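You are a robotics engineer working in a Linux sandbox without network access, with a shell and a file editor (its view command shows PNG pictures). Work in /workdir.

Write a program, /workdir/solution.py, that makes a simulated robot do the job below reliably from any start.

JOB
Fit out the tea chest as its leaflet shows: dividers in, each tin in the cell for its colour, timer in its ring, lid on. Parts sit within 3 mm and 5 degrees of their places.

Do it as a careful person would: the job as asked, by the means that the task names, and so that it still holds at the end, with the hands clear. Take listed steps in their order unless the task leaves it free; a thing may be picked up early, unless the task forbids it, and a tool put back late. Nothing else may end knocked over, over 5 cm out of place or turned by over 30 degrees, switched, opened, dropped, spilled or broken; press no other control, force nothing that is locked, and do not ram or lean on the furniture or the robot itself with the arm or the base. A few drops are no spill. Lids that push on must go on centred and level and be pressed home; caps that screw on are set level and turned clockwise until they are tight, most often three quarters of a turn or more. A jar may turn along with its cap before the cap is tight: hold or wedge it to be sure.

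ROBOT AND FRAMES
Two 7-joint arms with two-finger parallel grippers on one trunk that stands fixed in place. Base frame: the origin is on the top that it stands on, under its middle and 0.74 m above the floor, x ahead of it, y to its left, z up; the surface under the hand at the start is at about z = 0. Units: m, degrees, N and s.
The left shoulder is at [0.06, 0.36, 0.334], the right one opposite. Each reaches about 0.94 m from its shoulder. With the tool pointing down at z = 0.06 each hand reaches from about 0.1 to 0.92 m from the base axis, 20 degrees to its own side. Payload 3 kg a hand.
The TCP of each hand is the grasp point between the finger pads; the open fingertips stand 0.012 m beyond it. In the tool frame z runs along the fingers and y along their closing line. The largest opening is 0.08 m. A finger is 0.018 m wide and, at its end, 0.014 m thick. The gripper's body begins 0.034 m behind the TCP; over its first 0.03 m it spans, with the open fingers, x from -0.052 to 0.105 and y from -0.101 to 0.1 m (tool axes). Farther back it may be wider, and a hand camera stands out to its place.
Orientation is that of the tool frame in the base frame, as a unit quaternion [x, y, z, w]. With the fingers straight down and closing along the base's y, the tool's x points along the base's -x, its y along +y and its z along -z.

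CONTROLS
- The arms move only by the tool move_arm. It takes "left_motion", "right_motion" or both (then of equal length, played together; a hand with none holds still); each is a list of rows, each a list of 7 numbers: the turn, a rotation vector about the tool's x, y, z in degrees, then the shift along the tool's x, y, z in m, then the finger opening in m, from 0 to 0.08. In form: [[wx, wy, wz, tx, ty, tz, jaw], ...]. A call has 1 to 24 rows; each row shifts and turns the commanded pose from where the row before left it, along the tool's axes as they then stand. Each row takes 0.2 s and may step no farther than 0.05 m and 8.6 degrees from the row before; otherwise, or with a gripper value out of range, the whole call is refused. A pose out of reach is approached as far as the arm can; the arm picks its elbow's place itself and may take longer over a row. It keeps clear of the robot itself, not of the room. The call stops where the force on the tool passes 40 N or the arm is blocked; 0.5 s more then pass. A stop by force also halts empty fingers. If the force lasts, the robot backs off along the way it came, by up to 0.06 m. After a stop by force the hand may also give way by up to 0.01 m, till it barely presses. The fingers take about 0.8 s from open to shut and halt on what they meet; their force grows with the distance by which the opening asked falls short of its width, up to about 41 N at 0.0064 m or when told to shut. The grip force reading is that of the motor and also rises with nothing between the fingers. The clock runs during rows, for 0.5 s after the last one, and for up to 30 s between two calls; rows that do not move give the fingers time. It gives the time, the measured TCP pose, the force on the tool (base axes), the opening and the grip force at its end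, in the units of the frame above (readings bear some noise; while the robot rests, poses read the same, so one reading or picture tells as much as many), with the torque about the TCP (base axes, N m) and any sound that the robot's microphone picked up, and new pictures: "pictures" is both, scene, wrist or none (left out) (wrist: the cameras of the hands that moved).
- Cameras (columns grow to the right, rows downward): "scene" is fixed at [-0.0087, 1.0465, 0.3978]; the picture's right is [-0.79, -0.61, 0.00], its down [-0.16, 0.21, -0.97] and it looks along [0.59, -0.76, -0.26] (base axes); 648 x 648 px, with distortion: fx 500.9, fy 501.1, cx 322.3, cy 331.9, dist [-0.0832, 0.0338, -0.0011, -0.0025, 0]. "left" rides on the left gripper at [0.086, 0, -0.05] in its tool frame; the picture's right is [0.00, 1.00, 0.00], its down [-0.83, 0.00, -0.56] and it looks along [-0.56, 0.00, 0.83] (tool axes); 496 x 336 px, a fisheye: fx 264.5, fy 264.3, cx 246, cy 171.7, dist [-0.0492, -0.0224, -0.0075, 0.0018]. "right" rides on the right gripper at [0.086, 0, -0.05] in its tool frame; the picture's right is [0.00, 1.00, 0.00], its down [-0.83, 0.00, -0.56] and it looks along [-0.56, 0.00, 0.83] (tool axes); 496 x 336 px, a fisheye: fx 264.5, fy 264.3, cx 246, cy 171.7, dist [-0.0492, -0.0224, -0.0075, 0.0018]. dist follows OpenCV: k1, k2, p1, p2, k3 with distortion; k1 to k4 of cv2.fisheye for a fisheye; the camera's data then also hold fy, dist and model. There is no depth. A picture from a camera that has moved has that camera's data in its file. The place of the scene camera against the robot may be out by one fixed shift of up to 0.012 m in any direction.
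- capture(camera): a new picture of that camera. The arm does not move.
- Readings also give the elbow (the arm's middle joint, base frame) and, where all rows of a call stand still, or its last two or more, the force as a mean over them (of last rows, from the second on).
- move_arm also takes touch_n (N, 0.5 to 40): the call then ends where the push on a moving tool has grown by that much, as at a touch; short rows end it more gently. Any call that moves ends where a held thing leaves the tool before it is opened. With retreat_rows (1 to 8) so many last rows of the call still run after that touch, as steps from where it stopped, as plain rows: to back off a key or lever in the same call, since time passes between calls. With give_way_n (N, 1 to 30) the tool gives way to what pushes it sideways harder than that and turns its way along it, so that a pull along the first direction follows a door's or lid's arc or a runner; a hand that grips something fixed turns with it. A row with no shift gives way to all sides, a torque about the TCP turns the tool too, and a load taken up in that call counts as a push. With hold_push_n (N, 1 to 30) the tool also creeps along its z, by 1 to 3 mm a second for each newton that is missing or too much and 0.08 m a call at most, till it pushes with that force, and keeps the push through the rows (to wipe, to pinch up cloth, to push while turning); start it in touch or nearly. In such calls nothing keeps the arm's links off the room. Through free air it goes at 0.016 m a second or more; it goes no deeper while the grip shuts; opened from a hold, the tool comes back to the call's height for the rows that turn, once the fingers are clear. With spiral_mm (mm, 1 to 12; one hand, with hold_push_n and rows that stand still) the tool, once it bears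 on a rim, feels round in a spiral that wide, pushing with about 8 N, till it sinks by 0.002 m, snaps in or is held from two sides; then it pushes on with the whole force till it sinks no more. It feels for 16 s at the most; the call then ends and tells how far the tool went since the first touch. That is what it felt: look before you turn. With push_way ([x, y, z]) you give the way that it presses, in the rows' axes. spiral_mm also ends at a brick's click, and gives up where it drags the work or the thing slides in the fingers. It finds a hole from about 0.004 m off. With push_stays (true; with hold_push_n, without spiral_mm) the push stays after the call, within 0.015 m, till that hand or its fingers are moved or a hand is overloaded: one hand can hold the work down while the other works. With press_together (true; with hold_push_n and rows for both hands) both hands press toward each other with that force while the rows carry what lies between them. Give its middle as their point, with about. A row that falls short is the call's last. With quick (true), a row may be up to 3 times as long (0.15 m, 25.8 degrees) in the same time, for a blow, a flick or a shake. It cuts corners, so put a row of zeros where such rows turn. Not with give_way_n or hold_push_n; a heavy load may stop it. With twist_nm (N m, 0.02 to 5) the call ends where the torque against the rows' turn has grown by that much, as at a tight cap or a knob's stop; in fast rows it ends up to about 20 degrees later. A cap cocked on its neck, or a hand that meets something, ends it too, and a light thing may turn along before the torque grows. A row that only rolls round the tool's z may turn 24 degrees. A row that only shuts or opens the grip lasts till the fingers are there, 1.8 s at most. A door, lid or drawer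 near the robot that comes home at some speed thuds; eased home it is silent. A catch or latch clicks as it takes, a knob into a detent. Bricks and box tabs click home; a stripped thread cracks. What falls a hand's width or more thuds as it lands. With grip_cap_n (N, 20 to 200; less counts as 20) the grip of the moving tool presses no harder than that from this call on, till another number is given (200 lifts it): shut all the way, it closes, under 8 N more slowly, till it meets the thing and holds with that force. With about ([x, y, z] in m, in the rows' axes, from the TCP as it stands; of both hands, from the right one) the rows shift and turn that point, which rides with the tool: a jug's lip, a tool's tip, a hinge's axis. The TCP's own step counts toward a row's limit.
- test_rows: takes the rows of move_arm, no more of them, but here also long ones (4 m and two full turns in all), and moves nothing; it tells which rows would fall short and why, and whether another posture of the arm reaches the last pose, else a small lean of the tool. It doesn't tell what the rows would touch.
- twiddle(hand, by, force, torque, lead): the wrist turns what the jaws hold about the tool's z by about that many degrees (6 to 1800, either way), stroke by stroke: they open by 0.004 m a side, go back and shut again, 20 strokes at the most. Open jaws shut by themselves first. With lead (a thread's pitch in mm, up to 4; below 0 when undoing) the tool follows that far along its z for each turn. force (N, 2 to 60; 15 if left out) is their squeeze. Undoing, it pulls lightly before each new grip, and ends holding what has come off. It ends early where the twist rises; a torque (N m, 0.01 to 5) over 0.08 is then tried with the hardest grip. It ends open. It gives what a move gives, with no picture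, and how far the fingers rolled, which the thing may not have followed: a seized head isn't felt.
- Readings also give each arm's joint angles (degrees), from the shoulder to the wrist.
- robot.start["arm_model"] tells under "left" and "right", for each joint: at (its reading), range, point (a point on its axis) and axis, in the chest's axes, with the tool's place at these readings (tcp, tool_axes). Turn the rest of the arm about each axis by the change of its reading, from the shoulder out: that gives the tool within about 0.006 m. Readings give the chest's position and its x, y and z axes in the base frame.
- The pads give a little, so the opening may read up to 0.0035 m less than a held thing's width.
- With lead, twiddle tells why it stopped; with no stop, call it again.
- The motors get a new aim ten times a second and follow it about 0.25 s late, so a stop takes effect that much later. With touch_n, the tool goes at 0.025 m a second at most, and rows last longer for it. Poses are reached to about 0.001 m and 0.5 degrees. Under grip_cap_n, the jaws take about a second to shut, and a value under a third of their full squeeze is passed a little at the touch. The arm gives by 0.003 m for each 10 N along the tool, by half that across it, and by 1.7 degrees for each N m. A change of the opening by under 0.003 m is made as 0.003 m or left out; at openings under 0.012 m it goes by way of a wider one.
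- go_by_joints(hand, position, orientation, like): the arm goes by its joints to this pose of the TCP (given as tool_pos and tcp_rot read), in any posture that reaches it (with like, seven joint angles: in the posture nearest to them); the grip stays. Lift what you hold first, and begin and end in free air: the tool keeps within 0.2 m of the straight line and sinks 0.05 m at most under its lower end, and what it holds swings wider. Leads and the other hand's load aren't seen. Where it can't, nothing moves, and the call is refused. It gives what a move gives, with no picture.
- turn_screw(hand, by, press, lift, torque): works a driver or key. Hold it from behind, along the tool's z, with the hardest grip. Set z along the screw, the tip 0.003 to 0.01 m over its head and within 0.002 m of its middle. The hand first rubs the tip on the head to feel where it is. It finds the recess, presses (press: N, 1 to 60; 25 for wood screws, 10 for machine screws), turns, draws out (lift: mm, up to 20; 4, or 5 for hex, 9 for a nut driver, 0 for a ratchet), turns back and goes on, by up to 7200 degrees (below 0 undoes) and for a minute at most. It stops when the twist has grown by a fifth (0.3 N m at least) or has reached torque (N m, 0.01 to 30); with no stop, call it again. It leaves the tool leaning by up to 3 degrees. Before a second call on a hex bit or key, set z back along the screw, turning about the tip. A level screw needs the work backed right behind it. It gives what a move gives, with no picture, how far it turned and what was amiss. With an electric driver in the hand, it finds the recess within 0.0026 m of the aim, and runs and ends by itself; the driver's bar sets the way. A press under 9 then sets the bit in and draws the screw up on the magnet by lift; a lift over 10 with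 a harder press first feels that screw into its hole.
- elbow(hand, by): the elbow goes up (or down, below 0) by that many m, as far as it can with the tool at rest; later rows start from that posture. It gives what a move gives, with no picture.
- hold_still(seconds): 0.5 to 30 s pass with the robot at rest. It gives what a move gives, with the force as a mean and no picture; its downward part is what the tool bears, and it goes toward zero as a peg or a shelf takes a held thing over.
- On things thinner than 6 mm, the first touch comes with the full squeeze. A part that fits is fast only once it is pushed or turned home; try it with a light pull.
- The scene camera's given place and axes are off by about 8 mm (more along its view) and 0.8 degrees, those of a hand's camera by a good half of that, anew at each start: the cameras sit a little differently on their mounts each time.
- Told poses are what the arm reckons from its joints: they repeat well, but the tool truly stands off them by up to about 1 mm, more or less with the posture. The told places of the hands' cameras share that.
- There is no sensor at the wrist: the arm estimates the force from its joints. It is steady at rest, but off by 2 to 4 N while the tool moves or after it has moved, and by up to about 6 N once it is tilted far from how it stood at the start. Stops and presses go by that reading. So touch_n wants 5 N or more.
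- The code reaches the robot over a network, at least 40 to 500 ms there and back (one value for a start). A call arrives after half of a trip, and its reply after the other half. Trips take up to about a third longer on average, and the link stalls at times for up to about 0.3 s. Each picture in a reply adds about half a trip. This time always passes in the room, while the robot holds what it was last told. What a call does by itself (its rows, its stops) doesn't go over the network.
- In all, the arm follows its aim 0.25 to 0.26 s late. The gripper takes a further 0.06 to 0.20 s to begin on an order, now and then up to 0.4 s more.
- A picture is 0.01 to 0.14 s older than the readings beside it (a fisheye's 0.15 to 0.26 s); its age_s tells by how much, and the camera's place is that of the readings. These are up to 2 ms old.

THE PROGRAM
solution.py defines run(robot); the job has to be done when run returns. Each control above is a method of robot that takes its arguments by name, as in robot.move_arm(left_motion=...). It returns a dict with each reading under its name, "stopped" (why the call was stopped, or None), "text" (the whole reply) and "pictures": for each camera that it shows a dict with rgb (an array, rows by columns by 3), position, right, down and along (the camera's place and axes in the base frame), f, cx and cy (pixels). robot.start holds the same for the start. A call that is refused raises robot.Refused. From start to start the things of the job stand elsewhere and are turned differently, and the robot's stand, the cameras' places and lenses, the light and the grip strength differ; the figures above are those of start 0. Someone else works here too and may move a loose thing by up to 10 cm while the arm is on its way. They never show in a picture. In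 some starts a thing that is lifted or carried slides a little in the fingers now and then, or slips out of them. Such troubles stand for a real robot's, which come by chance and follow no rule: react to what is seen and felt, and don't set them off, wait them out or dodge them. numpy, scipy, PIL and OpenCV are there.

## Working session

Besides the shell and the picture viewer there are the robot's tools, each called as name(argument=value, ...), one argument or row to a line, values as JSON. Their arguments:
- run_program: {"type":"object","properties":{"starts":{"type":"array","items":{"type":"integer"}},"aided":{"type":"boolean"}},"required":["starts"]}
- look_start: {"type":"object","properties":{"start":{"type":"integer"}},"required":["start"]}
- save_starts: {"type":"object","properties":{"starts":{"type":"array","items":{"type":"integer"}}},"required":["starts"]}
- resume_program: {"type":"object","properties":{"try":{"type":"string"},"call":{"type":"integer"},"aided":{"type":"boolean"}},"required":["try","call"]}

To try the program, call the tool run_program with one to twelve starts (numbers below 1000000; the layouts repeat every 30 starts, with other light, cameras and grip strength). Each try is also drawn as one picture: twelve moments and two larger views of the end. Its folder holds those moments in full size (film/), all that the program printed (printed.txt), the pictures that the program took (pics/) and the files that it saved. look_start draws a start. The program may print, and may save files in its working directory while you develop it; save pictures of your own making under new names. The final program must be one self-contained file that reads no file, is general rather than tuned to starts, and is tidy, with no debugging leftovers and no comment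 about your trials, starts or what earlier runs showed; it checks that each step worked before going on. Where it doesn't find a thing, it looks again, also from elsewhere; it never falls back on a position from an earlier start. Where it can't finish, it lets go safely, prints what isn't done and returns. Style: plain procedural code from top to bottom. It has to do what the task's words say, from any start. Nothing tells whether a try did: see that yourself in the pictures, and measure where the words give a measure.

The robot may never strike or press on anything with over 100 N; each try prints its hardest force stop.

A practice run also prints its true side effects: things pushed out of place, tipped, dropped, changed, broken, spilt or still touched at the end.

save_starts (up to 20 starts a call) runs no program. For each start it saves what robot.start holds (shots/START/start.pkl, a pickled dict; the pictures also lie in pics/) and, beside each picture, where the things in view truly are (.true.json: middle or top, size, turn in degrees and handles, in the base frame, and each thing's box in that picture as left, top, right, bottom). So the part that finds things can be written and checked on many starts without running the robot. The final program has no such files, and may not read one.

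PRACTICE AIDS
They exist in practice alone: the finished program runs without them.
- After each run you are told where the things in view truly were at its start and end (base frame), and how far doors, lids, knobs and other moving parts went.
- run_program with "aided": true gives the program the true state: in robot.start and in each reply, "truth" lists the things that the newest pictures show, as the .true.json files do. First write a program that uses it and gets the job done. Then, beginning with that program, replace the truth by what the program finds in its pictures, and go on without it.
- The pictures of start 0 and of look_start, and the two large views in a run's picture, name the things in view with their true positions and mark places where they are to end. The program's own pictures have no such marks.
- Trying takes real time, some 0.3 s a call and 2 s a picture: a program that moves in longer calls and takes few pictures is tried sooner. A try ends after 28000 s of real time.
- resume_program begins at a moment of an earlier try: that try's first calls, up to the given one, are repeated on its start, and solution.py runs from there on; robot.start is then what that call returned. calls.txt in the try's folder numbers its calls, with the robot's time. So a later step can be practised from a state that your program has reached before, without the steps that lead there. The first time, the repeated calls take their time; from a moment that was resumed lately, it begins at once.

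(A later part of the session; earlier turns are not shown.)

```bash
cd /workdir; cat src/a_head.py src/b_shapes.py src/c_fit.py
```

```text
"""Fit out the tea chest as its leaflet shows: dividers, tins, timer, lid.

Each thing is modelled as a few convex solids. The hand cameras find it by its
colours and then fit the model's edges to the pictures. A part is fitted again
in the hand, together with the chest, just before it is set in.

Poses are 4 x 4 matrices in metres; the models' measures are in millimetres.
"""
import contextlib
import itertools

import cv2
import numpy as np
from numpy.linalg import inv, norm
from scipy.linalg import block_diag
from scipy.spatial import ConvexHull
from scipy.spatial.transform import Rotation

MM = 0.001
HANDS = ('left', 'right')
OTHER = {'left': 'right', 'right': 'left'}
SIDE = {'left': 1, 'right': -1}

# The leaflet's steps in their order: each part and its seat (x, y, z) in the
# chest's frame, where x runs toward the ring and y toward the back.
STEPS = {
    'long divider': (0, 0, 10),
    'first short divider': (-30.1, 0, 10),
    'second short divider': (30.1, 0, 10),
    'red tin': (-60.2, 30.1, 10),
    'green tin': (0, 30.1, 10),
    'blue tin': (60.2, 30.1, 10),
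    'yellow tin': (-60.2, -30.1, 10),
    'black tin': (0, -30.1, 10),
    'orange tin': (60.2, -30.1, 10),
    'timer': (124.1, 0, 10),
    'lid': (0, 0, 54),
}
TINS = [name for name in STEPS if name.endswith('tin')]

# The materials' colours, once a picture is balanced on the table's own ('ground').
COLOURS = {
    'ground': (140, 145, 125), 'paper': (165, 155, 141), 'floor': (112, 91, 83), 'dark': (76, 49, 36),
    'light': (112, 84, 52), 'brass': (160, 118, 46), 'sand': (128, 91, 95), 'red': (118, 36, 33),
    'green': (42, 80, 40), 'blue': (40, 59, 102), 'yellow': (152, 118, 26), 'black': (38, 36, 35), 'orange': (155, 73, 22),
}


class Setback(Exception):
    """Something did not go as planned; the step is taken up again from how things then stand."""


# ---------------------------------------------------------------- geometry

def frame(position=(0, 0, 0), yaw=0.0, pitch=0.0, roll=0.0):
    pose = np.eye(4)
    pose[:3, :3] = Rotation.from_euler('ZYX', [yaw, pitch, roll], degrees=True).as_matrix()
    pose[:3, 3] = position
    return pose


def twist(six):
    """The pose for a shift and a rotation vector."""
    pose = np.eye(4)
    pose[:3, :3] = Rotation.from_rotvec(six[3:]).as_matrix()
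    pose[:3, 3] = six[:3]
    return pose


def untwist(pose):
    return np.concatenate([pose[:3, 3], Rotation.from_matrix(pose[:3, :3]).as_rotvec()])


def apply(pose, points):
    return points @ pose[:3, :3].T + pose[:3, 3]


def shifted(pose, x=0.0, y=0.0, z=0.0):
    moved = pose.copy()
    moved[:3, 3] += (x, y, z)
    return moved


def apart(one, other):
    """The distance (m) and the angle (degrees) between two poses."""
    six = untwist(inv(one) @ other)
    return norm(six[:3]), np.degrees(norm(six[3:]))


def heading(pose):
    return np.degrees(np.arctan2(pose[1, 0], pose[0, 0]))


def spread(shift_mm, turn_degrees):
    """Standard deviations for the six parts of a twist."""
    return np.concatenate([np.broadcast_to(shift_mm, 3) * MM, np.radians(np.broadcast_to(turn_degrees, 3))])
# ------------------------------------------------------------------ models

def solid(corners_mm, material):
    """A convex solid. Edges of the material 'unsure' are never measured."""
    corners = np.array(corners_mm, float) * MM
    hull = ConvexHull(corners)
    planes, face = np.unique(np.round(hull.equations, 6) + 0.0, axis=0, return_inverse=True)
    face = face.ravel()
    edges = np.array([(*np.delete(triangle, k), face[i], face[j])
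                      for i, triangle in enumerate(hull.simplices)
                      for k, j in enumerate(hull.neighbors[i]) if i < j and face[i] != face[j]])
    wire = np.vstack([np.linspace(corners[a], corners[b], 2 + int(norm(corners[a] - corners[b]) / 0.005))
                      for a, b in edges[:, :2]])
    _, distinct = np.unique(np.round(wire / 0.003), axis=0, return_index=True)
    middle = (corners.min(0) + corners.max(0)) / 2
    return {'corners': corners, 'planes': planes, 'edges': edges, 'wire': wire[distinct], 'material': material,
            'middle': middle, 'radius': norm(corners - middle, axis=1).max()}


def box(xs, ys, zs):
    return list(itertools.product(xs, ys, zs))


def lathe(profile, sides=24):
    """Corners of a round body from its (radius, height) pairs."""
    grown = 2 / (1 + np.cos(np.pi / sides))
    return [(grown * radius * np.cos(angle), grown * radius * np.sin(angle), z)
            for radius, z in profile for angle in np.arange(sides) * 2 * np.pi / sides]


def chest_model():
    solids = [solid(box((-97.45, 97.45), (-67.55, 67.55), (2, 10)), 'dark'),
              solid(box((97.45, 145), (-30.1, 30.1), (2, 9.7)), 'dark'),
              solid(box((-22, 22), (-68, -67.5), (17, 47)), 'unsure')]
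    for side in (-1, 1):
        solids.append(solid(box((-97.45, 97.45), (side * 61.1, side * 67.55), (2.1, 53.9)), 'dark'))
        solids.append(solid(box((side * 91.1, side * 97.45), (-61.1, 61.1), (2.1, 53.9)), 'dark'))
        for span in ((-90.2, -32.8), (-27.4, 27.4), (32.8, 90.2)):
            solids.append(solid(box(span, (side * 58.25, side * 61), (10, 61.3)), 'light'))
        for span in ((-60.2, -2.7), (2.7, 60.2)):
            solids.append(solid(box((side * 88.25, side * 91), span, (10, 61.3)), 'light'))
    ring = ((15.2, 9.7), (16.7, 9.7), (16.7, 22.6), (15.95, 23.1), (15.2, 22.6))
    for angles in np.radians([(start, start + 18) for start in range(0, 360, 18)]):
        solids.append(solid([(124.1 + r * np.cos(a), r * np.sin(a), z) for a in angles for r, z in ring], 'brass'))
    return solids


def divider_model(pieces, clips):
    """From its pieces (x span, z span); the tray's clips hide its foot at two places."""
    solids = []
    for span, (low, high) in pieces:
        solids.append(solid(box(span, (-2, 2), (low, min(high, 46.7))), 'light'))
        if high > 46.7:
            solids.append(solid(box(span, (-2, 2), (46.7, high)), 'dark'))
    return solids + [solid(box((x - 9, x + 9), (-2.2, 2.2), (0, 16)), 'unsure') for x in (-clips, clips)]


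def tin_model(colour):
    """Body, cap, collar, the labels' print and the labels."""
    bulges = [np.array(way) / norm(way) * 3.5 + 22.5 for way in box((0, 1), (0, 1), (0, 1))[1:-1]]
    body = [np.multiply(signs, bulge + (1, 1, 0)) + (0, 0, 26)
            for signs in box((-1, 1), (-1, 1), (-1, 1)) for bulge in bulges]
    solids = [solid(body, colour), solid(lathe([(17, 55.5), (17, 72), (16, 73)]), colour),
              solid(lathe([(17, 52), (17, 55.5)]), 'unsure'),
              solid(box((-16, 16), (-27.2, 27.2), (24, 32)), 'unsure'), solid(box((-27.2, 27.2), (-16, 16), (24, 32)), 'unsure')]
    for face in ((-27.1, -27), (27, 27.1)):
        solids += [solid(box((-20, 20), face, (21, 35)), 'paper'), solid(box(face, (-20, 20), (21, 35)), 'paper')]
    return solids


def lid_model():
    return [solid(box((-97.3, 97.3), (-67.3, 67.3), (0, 37)), 'dark'),
            solid(lathe([(14, 54), (14, 58), (12, 60)]), 'brass'),
            solid(lathe([(14, 37), (14, 54)]), 'unsure')]


def timer_model():
    """Two caps and the sand; the glass between them hardly shows."""
    return [solid(lathe([(13, 64), (13, 69), (12, 70)]), 'brass'),
            solid(lathe([(12, 0), (13, 1), (13, 6)]), 'brass'),
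            solid(lathe([(11, 6), (11, 10)]), 'unsure'),
            solid(lathe([(7, 10), (8.5, 14), (7.7, 18), (3.5, 24)]), 'sand')]


def leaflet_model():
    """A leaning board with its two large dark prints, given by their corners across and up the board."""
    prints = ([(41, 13), (41, 80), (140, 80), (140, 13)], [(-149, 28), (-135, 85), (-67, 72), (-62, 44), (-80, 14)])
    return [solid([(x, y, z) for x in (-210, 210) for y, z in ((-96, 0), (97, 0), (97, 265), (90, 265))], 'ground'),
            *(solid([(x, y + 0.575 * up, 0.819 * up) for x, up in corners for y in (-96.5, -93)], 'dark') for corners in prints)]


def hand_model(opening):
    """The fingers come first, then the body, the camera and the wrist."""
    solids = []
    for side in (-1, 1):
        tip, knuckle = side * (opening / MM / 2 + np.array([(0, 14.5), (0, 28)]))
        solids.append(solid(box((-9.5, 9.5), tip, (-11, 12.5)), 'unsure'))
        solids.append(solid(box((-10, 10), tip, (-10,)) + box((-12, 12), knuckle, (-38,)), 'unsure'))
    return solids + HAND_BODY


HAND_BODY = [solid(box((-32, 32), (-102, 102), (-105, -35)), 'unsure'),
             solid(box((-53, -30), (-45, 45), (-85, -42)), 'unsure'),
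             solid(box((30, 106), (-25, 25), (-85, -34)), 'unsure'),
             solid(lathe([(50, -100), (65, -190), (65, -290)], 12), 'unsure')]
LONG_PIECES = [((-91, 91), (0, 25)), ((-91, -32.7), (25, 50)), ((-27.5, 27.5), (25, 50)), ((32.7, 91), (25, 50))]
SHORT_PIECES = [((-60.8, 60.8), (25, 50)), ((-60.8, -2.6), (0, 25)), ((2.6, 60.8), (0, 25))]
MODELS = {
    'chest': chest_model(),
    'long divider': divider_model(LONG_PIECES, 55),
    'first short divider': divider_model(SHORT_PIECES, 36),
    'second short divider': divider_model(SHORT_PIECES, 36),
    **{name: tin_model(name.split()[0]) for name in TINS},
    'timer': timer_model(),
    'lid': lid_model(),
    'leaflet': leaflet_model(),
}
# Coarser shapes, for keeping clear of things.
BULK = {
    **{name: [solid(np.vstack([part['corners'] for part in solids]) / MM, 'unsure')] for name, solids in MODELS.items()},
    **{name: [solid(box((-27, 27), (-27, 27), (0, 52)), 'unsure'), solid(lathe([(17, 52), (17, 73)], 16), 'unsure')]
       for name in TINS},
    'leaflet': [solid([(x, y, z) for x in (-222, 222) for y, z in ((-104, 0), (105, 0), (105, 277), (88, 277))], 'unsure')],
    'lid': [MODELS['lid'][0], solid(lathe([(14, 37), (14, 60)], 16), 'unsure')],
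    'chest': [solid(box(xs, ys, (0, top)), 'unsure') for xs, ys, top in (
        ((-97.4, 97.4), (-67.4, 67.4), 10), ((97.4, 145), (-30, 30), 10), ((107, 141), (-17, 17), 23.5),
        ((-97.4, -88.4), (-67.4, 67.4), 62), ((88.4, 97.4), (-67.4, 67.4), 62),
        ((-97.4, 97.4), (-67.4, -58.4), 62), ((-97.4, 97.4), (58.4, 67.4), 62))],
}
# ---------------------------------------------------------------- pictures

def tool_pose(job, hand):
    reading = job['reading']
    pose = frame(reading[hand + '_tool_pos'])
    pose[:3, :3] = Rotation.from_quat(reading[hand + '_tcp_rot']).as_matrix()
    return pose


def where(job, name, view=None):
    """A thing's pose in the base frame; it may ride on a hand or on the chest."""
    thing = job['things'][name]
    if thing['on'] in HANDS:
        return (view['tools'][thing['on']] if view else tool_pose(job, thing['on'])) @ thing['pose']
    return where(job, 'chest') @ thing['pose'] if thing['on'] == 'chest' else thing['pose']


def note(job, name, pose, on=None):
    """Keep a thing's base-frame pose, relative to what it rides on."""
    carrier = np.eye(4) if on is None else where(job, on) if on == 'chest' else tool_pose(job, on)
    job['things'][name] = {'pose': inv(carrier) @ pose, 'on': on}


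def lose(job, name):
    """Forget a thing's pose, but for the place where to begin looking for it."""
    job['leads'][name] = where(job, name)[:3, 3] * (1, 1, 0)
    del job['things'][name]


def known(job):
    return [name for name, thing in job['things'].items() if thing['on'] != 'chest' or 'chest' in job['things']]


def photograph(job, hand):
    """A picture from a hand at rest, with all that is needed to measure in it."""
    picture = job['robot'].capture(camera=hand)['pictures'][hand]
    u, _, vt = np.linalg.svd(np.column_stack([picture['right'], picture['down'], picture['along']]))
    told = frame(picture['position'])
    told[:3, :3] = u @ vt
    angles = np.linspace(0, 1.3, 600)
    radii = angles * np.polyval([*picture['dist'][::-1], 1], angles ** 2)
    view = {'hand': hand, 'told': told, 'sway': np.eye(4), 'rgb': picture['rgb'].astype(np.float32),
            'focal': np.array([picture['f'], picture['fy']]), 'centre': np.array([picture['cx'], picture['cy']]),
            'angles': angles, 'radii': radii, 'tools': {each: tool_pose(job, each) for each in HANDS},
            'hands': {each: hand_model(job['reading'][each + '_gripper_width']) for each in HANDS}}
    return develop(job, view)


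def develop(job, view):
    """Balance the colours, and give each pixel its odds of showing each material."""
    if view['hand'] not in job['balance']:
        table = np.mgrid[0.15:0.5:0.005, -0.25:0.3:0.005, 0:1].reshape(3, -1).T
        pixels = project(view, apply(inv(camera_pose(job, view)), table))
        colours = sample(view['rgb'], pixels[in_picture(view, pixels)])
        greenest = colours[np.argsort(tints(colours)[:, 0])][len(colours) // 12:len(colours) // 3]
        job['balance'][view['hand']] = np.float32(COLOURS['ground']) / np.median(greenest, 0)
    view['rgb'] = view['rgb'] * job['balance'][view['hand']]
    seen, odds = tints(cv2.GaussianBlur(view['rgb'], (0, 0), 0.6)), dict.fromkeys(COLOURS, 0)
    for (material, colour), (glare, weight) in itertools.product(COLOURS.items(), ((0, 1), (0.022, 0.4), (0.065, 0.15))):
        tint = tints(255 * ((np.float32(colour) / 255) ** 2.2 + glare) ** (1 / 2.2))
        width = 0.035 + 0.09 * float(norm(tint[:2] - (0.035, 0.09)))
        distance = np.square(seen - tint) @ np.float32([width, width, 0.35]) ** -2
        odds[material] += weight / width * (1 + distance / 6) ** -4.5
    total = sum(odds.values())
    view['odds'] = {material: each / total for material, each in odds.items()}
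    return view


def tints(rgb):
    """Red against green, green against blue, and brightness."""
    return np.log(rgb + 8) @ np.float32([[1, 0, 1 / 3], [-1, 1, 1 / 3], [0, -1, 1 / 3]])


def camera_pose(job, view):
    return view['told'] @ job['mount'][view['hand']] @ view['sway']


def project(view, points):
    """Pixels for points in the camera's frame."""
    across = np.hypot(points[..., 0], points[..., 1]) + 1e-12
    radius = np.interp(np.arctan2(across, points[..., 2]), view['angles'], view['radii'], right=9.0)
    return points[..., :2] * (radius / across)[..., None] * view['focal'] + view['centre']


def rays(view, pixels):
    offset = (pixels - view['centre']) / view['focal']
    radius = norm(offset, axis=-1, keepdims=True) + 1e-12
    angle = np.interp(radius, view['radii'], view['angles'])
    return np.concatenate([offset * np.sin(angle) / radius, np.cos(angle)], -1)


def in_picture(view, pixels, margin=5):
    size = np.array(view['rgb'].shape[1::-1])
    return (np.all((pixels > margin) & (pixels < size - 1 - margin), -1)
            & (norm((pixels - view['centre']) / view['focal'], axis=-1) < 0.9))


def sample(image, pixels):
    grid = pixels.reshape(len(pixels), -1, 2).astype(np.float32)
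    values = cv2.remap(image, grid[..., 0], grid[..., 1], cv2.INTER_LINEAR, borderMode=cv2.BORDER_REPLICATE)
    return values.reshape(*pixels.shape[:-1], *image.shape[2:])


def scene(job, view, without=None):
    """The hands and the known things, each as (pose in the camera's frame, solids)."""
    to_camera = inv(camera_pose(job, view))
    return ([(to_camera @ view['tools'][hand], view['hands'][hand]) for hand in HANDS]
            + [(to_camera @ where(job, name, view), MODELS[name]) for name in known(job) if name != without])


def cast(bodies, directions):
    """For each ray from the camera the number of the first solid that it meets, or -1."""
    nearest, met = np.full(len(directions), np.inf), np.full(len(directions), -1)
    number = -1
    for pose, solids in bodies:
        eye, ways = inv(pose)[:3, 3], directions @ pose[:3, :3]
        for part in solids:
            number += 1
            toward = part['middle'] - eye
            along = ways @ toward
            close = np.flatnonzero((toward @ toward - along ** 2 < part['radius'] ** 2) & (along > -part['radius']))
            if len(close):
                slope = ways[close] @ part['planes'][:, :3].T
                reach = -(part['planes'] @ [*eye, 1]) / np.where(np.abs(slope) < 1e-12, 1e-12, slope)
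                enter = np.where(slope < 0, reach, -np.inf).max(1)
                leave = np.where(slope >= 0, reach, np.inf).min(1)
                hit = (enter < leave) & (enter > 0) & (enter < nearest[close])
                nearest[close[hit]], met[close[hit]] = enter[hit], number
    return met


# ------------------------------------------------------------ fitting edges

def rim_points(view, pose, solids):
    """Points every three pixels along the solids' silhouettes: place, outward way, tangent, solid's number."""
    eye, found = inv(pose)[:3, 3], [np.empty((0, 10))]
    for number, part in enumerate(solids):
        facing = part['planes'] @ [*eye, 1] > 0
        edges = part['edges'][facing[part['edges'][:, 2]] != facing[part['edges'][:, 3]]]
        if len(edges):
            starts, ends = part['corners'][edges[:, 0]], part['corners'][edges[:, 1]]
            outward = np.cross(starts - eye, ends - eye)
            lengths = norm(outward, axis=1) / norm(starts - eye, axis=1) / norm(ends - eye, axis=1) * view['focal'][0]
            stations = np.arange(1.5, lengths.sum() - 1e-6, 3.0)
            k = np.searchsorted(np.cumsum(lengths), stations)
            points = ends[k] + (starts - ends)[k] * ((np.cumsum(lengths)[k] - stations) / lengths[k])[:, None]
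            outward = outward[k] * np.sign(np.sum(outward[k] * (points - part['middle']), 1))[:, None]
            found.append(np.column_stack([points, outward, (ends - starts)[k], np.full(len(k), number)]))
    found = np.vstack(found)
    return found[:, :3], found[:, 3:6], found[:, 6:9], found[:, 9]


def outline(job, view, name):
    """The points of a thing's edges that this view shows between two different materials."""
    pose = inv(camera_pose(job, view)) @ where(job, name, view)
    points, outward, tangents, owners = rim_points(view, pose, MODELS[name])
    pixels = project(view, apply(pose, points))
    along, out = (project(view, apply(pose, points + 1e-4 * way / (norm(way, axis=1, keepdims=True) + 1e-15))) - pixels
                  for way in (tangents, outward))
    along /= norm(along, axis=1, keepdims=True) + 1e-12
    normals = along[:, ::-1] * (1, -1)
    normals *= np.sign(np.sum(normals * out, 1))[:, None]
    shown = np.flatnonzero(in_picture(view, pixels))
    probes = np.stack([(pixels + a * normals + b * along)[shown]
                       for size, b in ((0.4, 0), (2.2, 0), (1, 2), (1, -2)) for a in (-size, size)], 1)
    bodies = [(pose, MODELS[name])] + scene(job, view, without=name)
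    met = cast(bodies, rays(view, probes).reshape(-1, 3)).reshape(-1, 8)
    materials = np.array([part['material'] for _, solids in bodies for part in solids] + ['ground'])[met]
    clean = ((met[:, 0] == owners[shown]) & (materials[:, 0] != materials[:, 1]) & ~np.isin(materials, ('unsure', 'sand')).any(1)
             & np.all(materials[:, 0::2] == materials[:, :1], 1) & np.all(materials[:, 1::2] == materials[:, 1:2], 1))
    colours = np.log(np.array([[COLOURS[each] for each in pair] for pair in materials[clean, :2]]).reshape(-1, 2, 3) + 12.0)
    if 'divider' in name:
        # The more its face is turned up, the more brightly it is lit.
        colours[materials[clean, :2] == 'light'] += 0.5 * abs(where(job, name, view)[2, 1])
    contrast = colours[:, 1] - colours[:, 0]
    contrast -= 0.7 * contrast.mean(1, keepdims=True)
    keep = shown[clean]
    return {'pose': pose, 'points': points[keep], 'pixels': pixels[keep], 'normals': normals[keep],
            'contrast': contrast / norm(contrast, axis=1, keepdims=True)}


def measure(view, edge, reach):
    """How far along its normal each edge point lies from the edge in the picture, and how strong that is."""
    normals, rows = edge['normals'], np.arange(len(edge['normals']))
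    stations = np.arange(-reach - 3, reach + 3.01, 0.5)
    line = edge['pixels'][:, None] + stations[:, None] * normals[:, None]
    profile = sum(sample(view['rgb'], line + k * (normals[:, ::-1] * (1, -1))[:, None]) for k in (-1, 0, 1)) / 3
    level = np.einsum('nrc,nc->nr', np.log(profile + 12), edge['contrast'])
    rise, stations = (level[:, 4:] - level[:, :-4])[:, 4:-4], stations[6:-6]
    best = np.argmax(rise * np.exp(-0.5 * (stations / (0.9 * reach)) ** 2), 1)
    # Blur acts on linear light, so the edge's middle is found there.
    window = (profile[rows[:, None], best[:, None] + np.arange(13)] / 255) ** 2.2
    level = np.einsum('nrc,nc->nr', window, window[:, 9:12].mean(1) - window[:, 1:4].mean(1))
    slope = level[:, 2:] - level[:, :-2]
    peak = np.argmax(slope[:, 2:-2], 1) + 2
    weight = np.maximum(slope - 0.45 * slope[rows, peak][:, None], 0) * (np.abs(np.arange(11) - peak[:, None]) <= 4)
    return stations[best] + 0.5 * (weight @ (np.arange(11) - 5)) / (weight.sum(1) + 1e-12), rise[rows, best]


def firmness(loose, pose, held):
    """The weight on a body's own twist, for a spread along the axes of what carries it; a held one turns about the fingers."""
    turn = pose[:3, :3]
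    scaled = np.block([[turn, np.cross(pose[:3, 3] * held, turn.T).T], [np.zeros((3, 3)), turn]]) / loose[:, None]
    return scaled.T @ scaled


def fit(job, views, freedom, reaches, calibrate=False):
    """Move the things named in freedom, each within its spread, till their edges lie on those in the views.

    Gives for each thing the number of its edge points in view and the share of them that the pictures bear out.
    """
    things = job['things']
    slots = [(things[name], 'pose', things[name]['pose'], loose) for name, loose in freedom.items()]
    slots += [(view, 'sway', np.eye(4), job['slack'][view['hand']] if view['hand'] == views[0]['hand'] else spread(2, 0.2))
              for view in views]
    if calibrate:
        slots.append((job['mount'], views[0]['hand'], np.eye(4), spread(4, 0.6)))
    stiffness = block_diag(*(firmness(loose, expected, holder.get('on') in HANDS) for holder, _, expected, loose in slots))
    for reach in reaches:
        blocks, offsets, owners = [np.empty((0, 6 * len(slots)))], [[]], [[]]
        for (v, view), (t, name) in itertools.product(enumerate(views), enumerate(freedom)):
            edge = outline(job, view, name)
            if len(edge['points']):
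                offset, strength = measure(view, edge, reach)
                seen = apply(edge['pose'], edge['points'])
                gradient = np.column_stack([np.sum((project(view, seen + 1e-5 * axis) - edge['pixels']) * edge['normals'], 1)
                                            for axis in np.eye(3)]) / 1e-5
                own = gradient @ edge['pose'][:3, :3]
                block = np.zeros((len(seen), len(slots), 6))
                block[:, t] = np.hstack([own, np.cross(edge['points'], own)])
                block[:, len(freedom) + v] = -np.hstack([gradient, np.cross(seen, gradient)])
                if calibrate:
                    block[:, -1] = block[:, len(freedom) + v]
                blocks.append(block.reshape(len(seen), -1))
                offsets.append(np.where(strength > 0.1, offset, 1e3))
                owners.append(np.full(len(seen), t))
        jacobian, offsets, owners = np.vstack(blocks), np.concatenate(offsets), np.concatenate(owners)
        strayed = np.concatenate([untwist(inv(expected) @ holder[key]) for holder, key, expected, _ in slots])
        step = np.zeros(len(strayed))
        for width in np.geomspace(reach, max(0.5, reach / 6), 8):
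            weighted = jacobian.T / (1 + ((offsets - jacobian @ step) / width) ** 2) ** 2
            step = np.linalg.solve(weighted @ jacobian + stiffness, weighted @ offsets - stiffness @ strayed)
        for (holder, key, _, _), six in zip(slots, step.reshape(-1, 6)):
            holder[key] = holder[key] @ twist(six)
    borne_out = np.abs(offsets - jacobian @ step) < 0.8
    return {name: (np.sum(owners == t), np.sum(borne_out[owners == t]) / max(1, np.sum(owners == t)))
            for t, name in enumerate(freedom)}
```

```bash
cd /workdir; cat src/d_search.py src/e_arms.py
```

```text
# ---------------------------------------------------------- finding things

CELL = 0.003
TABLE = np.moveaxis(np.mgrid[0.03:0.76:CELL, -0.72:0.8:CELL], 0, -1)
STANDING = spread((4, 4, 0.7), (0.3, 0.3, 4))
LOOSE = spread((4, 4, 3), (4, 4, 5))
ASKEW = spread(8, 12)
HELD = spread((1.5, 1, 1.5), (0.7, 2, 1.5))
SEATED = spread((0.7, 0.7, 0.5), 0.5)
NEAR, WIDE = (4, 3, 2), (9, 6, 3, 2)


def looks(name):
    """The materials that a thing's pixels are taken for; glare makes yellow and brass alike."""
    if name in ('timer', 'yellow tin'):
        return ['brass', 'yellow'] + ['sand'] * (name == 'timer')
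    if name in TINS:
        return [name.split()[0]]
    return ['dark', 'light'] if name == 'chest' else ['light'] if 'divider' in name else ['dark']


def tallness(name):
    return max(part['corners'][:, 2].max() for part in BULK[name])


def attitudes(name):
    """The ways a thing can rest on a top, each with the turn after which it looks the same."""
    if 'divider' in name:
        return [(np.eye(4), 180), (frame((0, 0.025, 0.002), roll=90), 360)]
    if name in TINS:
        return [(np.eye(4), 90), (frame((0, 0.036, 0.027), roll=90), 360)]
    if name == 'timer':
        return [(np.eye(4), 1), (frame((0, 0.035, 0.013), roll=90), 360)]
    return [(np.eye(4), 180 if name == 'lid' else 360)]


def evidence(job, view, name):
    """For each pixel the odds of the thing's colours, and how far no known thing accounts for the pixel."""
    height, width = view['rgb'].shape[:2]
    pixels = np.moveaxis(np.mgrid[0:height:2, 0:width:2][::-1], 0, -1) + 0.5
    bodies = scene(job, view, without=name)
    materials = np.array(['unsure' if solids is MODELS['leaflet'] else part['material'] for _, solids in bodies for part in solids] + [''])
    shown = materials[cast(bodies, rays(view, pixels).reshape(-1, 3))].reshape(pixels.shape[:2])
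    free = cv2.erode(np.float32(in_picture(view, pixels) & ~np.isin(shown, ['unsure', *looks(name)])), np.ones((3, 3)))
    free, shown = (each.repeat(2, 0).repeat(2, 1)[:height, :width] for each in (free, shown))
    free = free * (1 - sum(odds * (shown == material) for material, odds in view['odds'].items()))
    return np.float32(np.dstack([free * cv2.dilate(sum(view['odds'][material] for material in looks(name)), np.ones((2, 2))), free]))


def on_table(job, view, level):
    """The pixels that show the table's places, at this height over it."""
    return np.float32(project(view, apply(inv(camera_pose(job, view)), np.dstack([TABLE, np.full(TABLE.shape[:2], level)]))))


def hull(job, views, images, level):
    """How surely each place over the table, at this height, has a thing's colours in all views."""
    total = sum(cv2.remap(image, on_table(job, view, level), None, cv2.INTER_LINEAR) for view, image in zip(views, images))
    return np.float32((total[..., 0] / np.maximum(total[..., 1], 1.5)) ** 2)


def candidates(job, views, images, name, attitude, symmetry):
    """The poses in this attitude at which the thing fills its hull best: (score, pose), the best first."""
    solids = [part for part in MODELS[name] if part['material'] in looks(name)]
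    corners = apply(attitude, np.vstack([part['corners'] for part in solids]))
    half = int(norm(corners[:, :2], axis=1).max() / CELL) + 6
    plane = np.moveaxis(np.mgrid[-half:half + 1, -half:half + 1], 0, -1) * CELL
    levels = np.linspace(corners[:, 2].min() + 0.002, corners[:, 2].max() - 0.002, 5 if np.ptp(corners[:, 2]) > 0.01 else 1)
    layers = []
    for level in levels:
        points = apply(inv(attitude), np.dstack([plane, np.full(plane.shape[:2], level)]))
        inside = np.float32(np.any([np.all(points @ part['planes'][:, :3].T + part['planes'][:, 3] < 0.0005, -1) for part in solids], 0))
        shell = cv2.dilate(inside, np.ones((9, 9))) - cv2.dilate(inside, np.ones((3, 3)))
        if inside.any():
            layers.append((hull(job, views, images, level + 0.002), inside / inside.sum() - shell / shell.sum()))
    filled = np.argwhere(sum(layer[0] for layer in layers) > 0.1 * len(layers))
    if not len(filled):
        return []
    window = tuple(slice(max(0, low - half), high + half) for low, high in zip(filled.min(0), filled.max(0)))
    yaws = np.linspace(0, symmetry, int(symmetry * half / 110) + 1, endpoint=False)
    scores = np.array([sum(cv2.filter2D(layer[window], -1, cv2.warpAffine(shape, cv2.getRotationMatrix2D((half, half), yaw, 1), shape.shape))
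                           for layer, shape in layers) for yaw in yaws]) / len(layers)
    places, found = np.dstack([TABLE[window], np.full(scores.shape[1:], 0.002)]), []
    while len(found) < 6 and scores.max() > max(0.05, 0.4 * found[0][0] if found else 0):
        k, i, j = np.unravel_index(np.argmax(scores), scores.shape)
        pose = frame(places[i, j], yaws[k])
        found.append((scores[k, i, j], pose @ attitude))
        near = np.all(np.abs(apply(inv(pose), places)[..., :2]) < 0.008 + 0.7 * np.abs(corners[:, :2]).max(0), -1)
        for alike in np.flatnonzero(np.abs((yaws - yaws[k] + symmetry / 2) % symmetry - symmetry / 2) < 20):
            scores[alike][near] = 0
    return found


def best_fit(job, views, name, poses, freedom, reaches, to_beat=0.0):
    """Fit a thing from each of these poses and keep the fit that is borne out best, if it beats the given share.

    Gives the share of its edges that are borne out, or 0 where nothing was changed.
    """
    before = {each: job['things'][each]['pose'] for each in freedom}
    best = (-np.inf, 0.0, before)
    for pose in poses:
        for each in freedom:
            job['things'][each]['pose'] = pose if each == name else before[each]
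        count, share = fit(job, views, freedom, reaches)[name]
        if count >= 25 and share > to_beat and count * (share - 0.5) > best[0]:
            best = (count * (share - 0.5), share, {each: job['things'][each]['pose'] for each in freedom})
    for each, pose in best[2].items():
        job['things'][each]['pose'] = pose
    return best[1]


def slide(job, views, name, freedom, share):
    """A divider's long edges fit as well when it is shifted along them, so its ends are sought farther off too."""
    if 'divider' not in name or not share:
        return share
    others = [job['things'][name]['pose'] @ frame((x, 0, 0)) for x in (-0.01, -0.005, 0.005, 0.01)]
    return best_fit(job, views, name, others, freedom, NEAR, share + 0.04) or share


def follow(job, views, name, freedom):
    """Fit a thing anew where it is thought to be, or else close by. Gives the share of its edges that are borne out."""
    pose = job['things'][name]['pose']
    share = best_fit(job, views, name, [pose], freedom, NEAR)
    if share < 0.75 and job['things'][name]['on'] in HANDS:
        others = [frame((0, 0, slid), pitch=swing) @ pose for swing in (0, 6, -6, 13, -13, 22, -22) for slid in (0, 0.006)]
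        share = best_fit(job, views, name, others, freedom, WIDE, max(0.73, share + 0.12)) or share
    elif share < 0.75:
        others = [shifted(pose, x, y) for x, y in ((0, 0), (0.007, 0), (-0.007, 0), (0, 0.007), (0, -0.007))]
        share = best_fit(job, views, name, others, freedom, WIDE, share + 0.12) or share
    return slide(job, views, name, freedom, share) if len(views) > 1 else share


def guesses(job, views, name):
    """Batches of poses that a thing may have, each with its spread: on the table and, once it has been handled, in its seat or askew."""
    images = [evidence(job, view, name) for view in views]
    for attitude, symmetry in attitudes(name):
        poses = [pose for _, pose in candidates(job, views, images, name, attitude, symmetry)]
        yield poses, LOOSE if name in TINS else spread((8, 8, 2), (0.5, 0.5, 5))
    if name in [tried[0] for tried in job['tried']]:
        yield [shifted(seats(job, name)[0], z=up) for up in (0.003, 0.012, 0.025, 0.045)], LOOSE
        poses, middle = [], frame((0, 0, tallness(name) / 2))
        for tilt, spin in ((0, 0), (25, 0), (25, 90), (50, 0), (50, 45), (90, 0), (90, 45), (130, 0)):
            attitude = frame(roll=tilt) @ frame(yaw=spin)
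            levels = np.arange(0, 0.08, 0.015) - lowest(attitude, [(np.eye(4), BULK[name])])
            found = [each for level in levels for each in candidates(job, views, images, name, shifted(attitude, z=level), 360)[:2]]
            poses += [pose for _, pose in sorted(found, key=lambda each: -each[0])[:4]]
        yield poses, ASKEW
        turns = [twist([0, 0, 0, *np.radians(angle) * axis]) for angle in (20, -20, 40, -40, 90, -90, 180) for axis in np.eye(3)]
        for _ in range(2):
            yield [where(job, name) @ middle @ turn @ inv(middle) for turn in turns], ASKEW


def search(job, views, name):
    """Find a thing anywhere in these views. Tells whether it is there; a doubtful sighting is kept as a lead."""
    others = [(where(job, other), BULK[other]) for other in known(job) if other != name]
    best, needed, pose = 0.0, 1.0, np.eye(4)
    note(job, name, pose)
    for poses, loose in guesses(job, views, name):
        poses = [each for each in poses if gap(each, BULK[name], others) > -0.012]
        share = slide(job, views, name, {name: loose}, best_fit(job, views, name, poses, {name: loose}, WIDE, best + 0.04))
        if share:
            fill, spill = np.mean([agreement(job, view, name) for view in views], 0)
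            if fill >= 0.4:
                best, needed, pose = share, 0.72 if 'divider' in name and spill > 0.2 else 0.58, where(job, name)
        note(job, name, pose)
        if best >= 0.8:
            break
    if best >= needed:
        return True
    if best > 0.3:
        lose(job, name)
    else:
        del job['things'][name]
    return False


def agreement(job, view, name):
    """How much of a thing's outline has colours that only it accounts for, and how much of them lies just outside it."""
    stray = evidence(job, view, name)[::2, ::2, 0]
    pixels = np.moveaxis(np.mgrid[0:stray.shape[0], 0:stray.shape[1]][::-1], 0, -1) * 2.0
    bodies = [(inv(camera_pose(job, view)) @ where(job, name, view), MODELS[name])] + scene(job, view, without=name)
    met = cast(bodies, rays(view, pixels).reshape(-1, 3)).reshape(stray.shape)
    own = np.isin(met, [k for k, part in enumerate(MODELS[name]) if part['material'] in looks(name)])
    around = (cv2.dilate(np.float32(own), np.ones((11, 11))) > 0) & ~np.isin(met, range(len(MODELS[name])))
    return stray[own].sum() / max(own.sum(), 20), stray[around].sum() / max(own.sum(), 20)


def sits(job, views, name):
    """Whether the views show a part where the job's notes have it, in its seat."""
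    if name in TINS or name == 'timer':
        fill, spill = np.mean([agreement(job, view, name) for view in views], 0)
        return fill >= 0.4 and spill <= 0.25
    seat = job['things'][name]['pose']
    share = best_fit(job, views, name, [seat], {name: LOOSE if name == 'lid' else SEATED}, NEAR)
    distance, angle = apart(seat, job['things'][name]['pose'])
    job['things'][name]['pose'] = seat
    return share >= 0.5 and distance < 0.0025 and angle < 2.2
# -------------------------------------------------------------------- arms

FINGERS_DOWN = np.diag([-1.0, 1.0, -1.0, 1.0])
CAMERA_IN_TOOL = frame((0.086, 0, -0.05), 0, -34.2)


def hand_frame(position, yaw, pitch=0.0):
    """Fingers down; with a pitch the wrist leans toward the yaw and the camera, on the other side, rises."""
    return frame(position, yaw, pitch) @ FINGERS_DOWN


def viewpoint(target, distance, yaw, pitch):
    """The tool's pose that has the target in the middle of its picture."""
    return hand_frame(target, yaw, pitch) @ CAMERA_IN_TOOL @ frame((0, 0, -distance)) @ inv(CAMERA_IN_TOOL)


def above(pose, height):
    """The tool's pose drawn back upward, the way that keeps clear of what is between the fingers."""
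    way = (0, 0, 1) - pose[2, 1] * pose[:3, 1]
    return shifted(pose, *height * way / norm(way))


def shoulder(job, hand):
    return np.array(job['robot'].start['arm_model'][hand]['point'][0][:2])


def cramp(job, hand, pose):
    """By how much the wrist would be too near the shoulder for the elbow to stay up."""
    offset = apply(inv(pose), np.array([*shoulder(job, hand), job['robot'].start['chest position'][2]])) + (0, 0, 0.212)
    return max(0, 0.24 - np.hypot(offset[2], norm(offset[:2]) - 0.088))


def wrist_middle(job, hand, pose):
    """The yaw at which the last joint is in the middle of its range."""
    x, y = apply(pose, np.array([0, 0, -0.2]))[:2] - shoulder(job, hand)
    return np.degrees(np.arctan2(y, x)) - 45 * SIDE[hand]


def hand_angles(job, hand, pose):
    """Yaw, pitch and roll, with the yaw counted the way that the wrist can turn."""
    yaw, pitch, roll = Rotation.from_matrix((pose @ FINGERS_DOWN)[:3, :3]).as_euler('ZYX', degrees=True)
    middle = wrist_middle(job, hand, pose)
    return np.array([(yaw - middle + 180) % 360 - 180 + middle, pitch, roll])


def wrist_turn(job, hand, pose):
    return hand_angles(job, hand, pose)[0] - wrist_middle(job, hand, pose)


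def divide(job, hand, path, step, turn):
    """The path's poses with others between, at most a step and a turn apart."""
    poses = [path[0]]
    for start, end in zip(path, path[1:]):
        first, last = hand_angles(job, hand, start), hand_angles(job, hand, end)
        count = int(max(norm(end[:3, 3] - start[:3, 3]) / step, norm(last - first) / turn)) + 1
        poses += [frame(start[:3, 3] + share * (end[:3, 3] - start[:3, 3]), *(first + share * (last - first))) @ FINGERS_DOWN
                  for share in np.arange(1, count + 1) / count]
    return poses


def rows_through(poses, jaw):
    steps = [untwist(inv(start) @ end) for start, end in zip(poses, poses[1:])]
    return [[*np.degrees(six[3:]).tolist(), *six[:3].tolist(), float(jaw)] for six in steps]


def reachable(job, hand, path):
    for coarseness in 1.25 ** np.arange(20):
        poses = divide(job, hand, [tool_pose(job, hand), *path], 0.04 * coarseness, min(50, 12 * coarseness))
        if len(poses) <= 25:
            answer = job['robot'].test_rows(**{hand + '_motion': rows_through(poses, job['jaw'][hand])})
            return 'fall short' not in answer['text']
    return False


def order(job, control, **arguments):
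    """Run one of the robot's controls and keep its readings; a part that has left the fingers is lost."""
    job['reading'] = control(**arguments)
    for name, thing in job['things'].items():
        if thing['on'] in HANDS and job['reading'][thing['on'] + '_gripper_width'] < 0.0015:
            job['jaw'][thing['on']] = 0.08
            lose(job, name)
            raise Setback(f'the {name} slipped out of the fingers')


def move(job, hand, path, step=0.04, **options):
    """Take the tool through the poses and let it come to rest. Tells whether it got there."""
    poses = divide(job, hand, [tool_pose(job, hand), *path, path[-1], path[-1]], step, 7.5)
    rows = rows_through(poses, job['jaw'][hand])
    for first in range(0, len(rows), 24):
        order(job, job['robot'].move_arm, **{hand + '_motion': rows[first:first + 24]}, **options)
        distance, angle = apart(poses[min(first + 24, len(rows))], tool_pose(job, hand))
        if job['reading']['stopped'] or distance > 0.008 or angle > 4:
            return False
    return True


def rise(job, hand, height):
    return move(job, hand, [shifted(tool_pose(job, hand), z=height)], 0.008)


def settle(job, hand, target, points):
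    """Bring the tool so near the target that these points, given in its frame, are hardly off sideways.

    The joints stick on small steps, so each correction is made on a short way up and down.
    """
    for _ in range(8):
        here = tool_pose(job, hand)
        if norm((apply(here, points) - apply(target, points))[:, :2], axis=1).max() < 0.0004:
            break
        aim = here @ twist(0.6 * untwist(inv(here) @ target))
        move(job, hand, [shifted(aim, z=0.003), aim], touch_n=8)


def set_jaw(job, hand, opening):
    """Drive the fingers and give the opening at which they came to rest."""
    job['jaw'][hand] = min(float(opening), 0.08)
    order(job, job['robot'].move_arm, **{hand + '_motion': [[0, 0, 0, 0, 0, 0, job['jaw'][hand]]] * 3})
    return job['reading'][hand + '_gripper_width']


def gap(pose, solids, bodies, most=0.03):
    """The least distance between these solids and the bodies, each (pose, solids); below 0 where they overlap."""
    middles, radii = np.array([part['middle'] for part in solids]), np.array([part['radius'] for part in solids])
    for other_pose, others in bodies:
        into_other = inv(other_pose) @ pose
        offsets = apply(into_other, middles)[:, None] - [other['middle'] for other in others]
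        near = norm(offsets, axis=2) - radii[:, None] - [other['radius'] for other in others] < most
        for i, j in zip(*np.nonzero(near)):
            for across, first, second in ((into_other, solids[i], others[j]), (inv(into_other), others[j], solids[i])):
                heights = apply(across, first['wire']) @ second['planes'][:, :3].T + second['planes'][:, 3]
                most = min(most, heights.max(1).min())
    return most


def obstacles(job, hand, without=()):
    bodies = [(where(job, name), BULK[name]) for name in known(job) if job['things'][name]['on'] != hand and name not in without]
    return bodies + [(tool_pose(job, OTHER[hand]), hand_model(0.08))]
```

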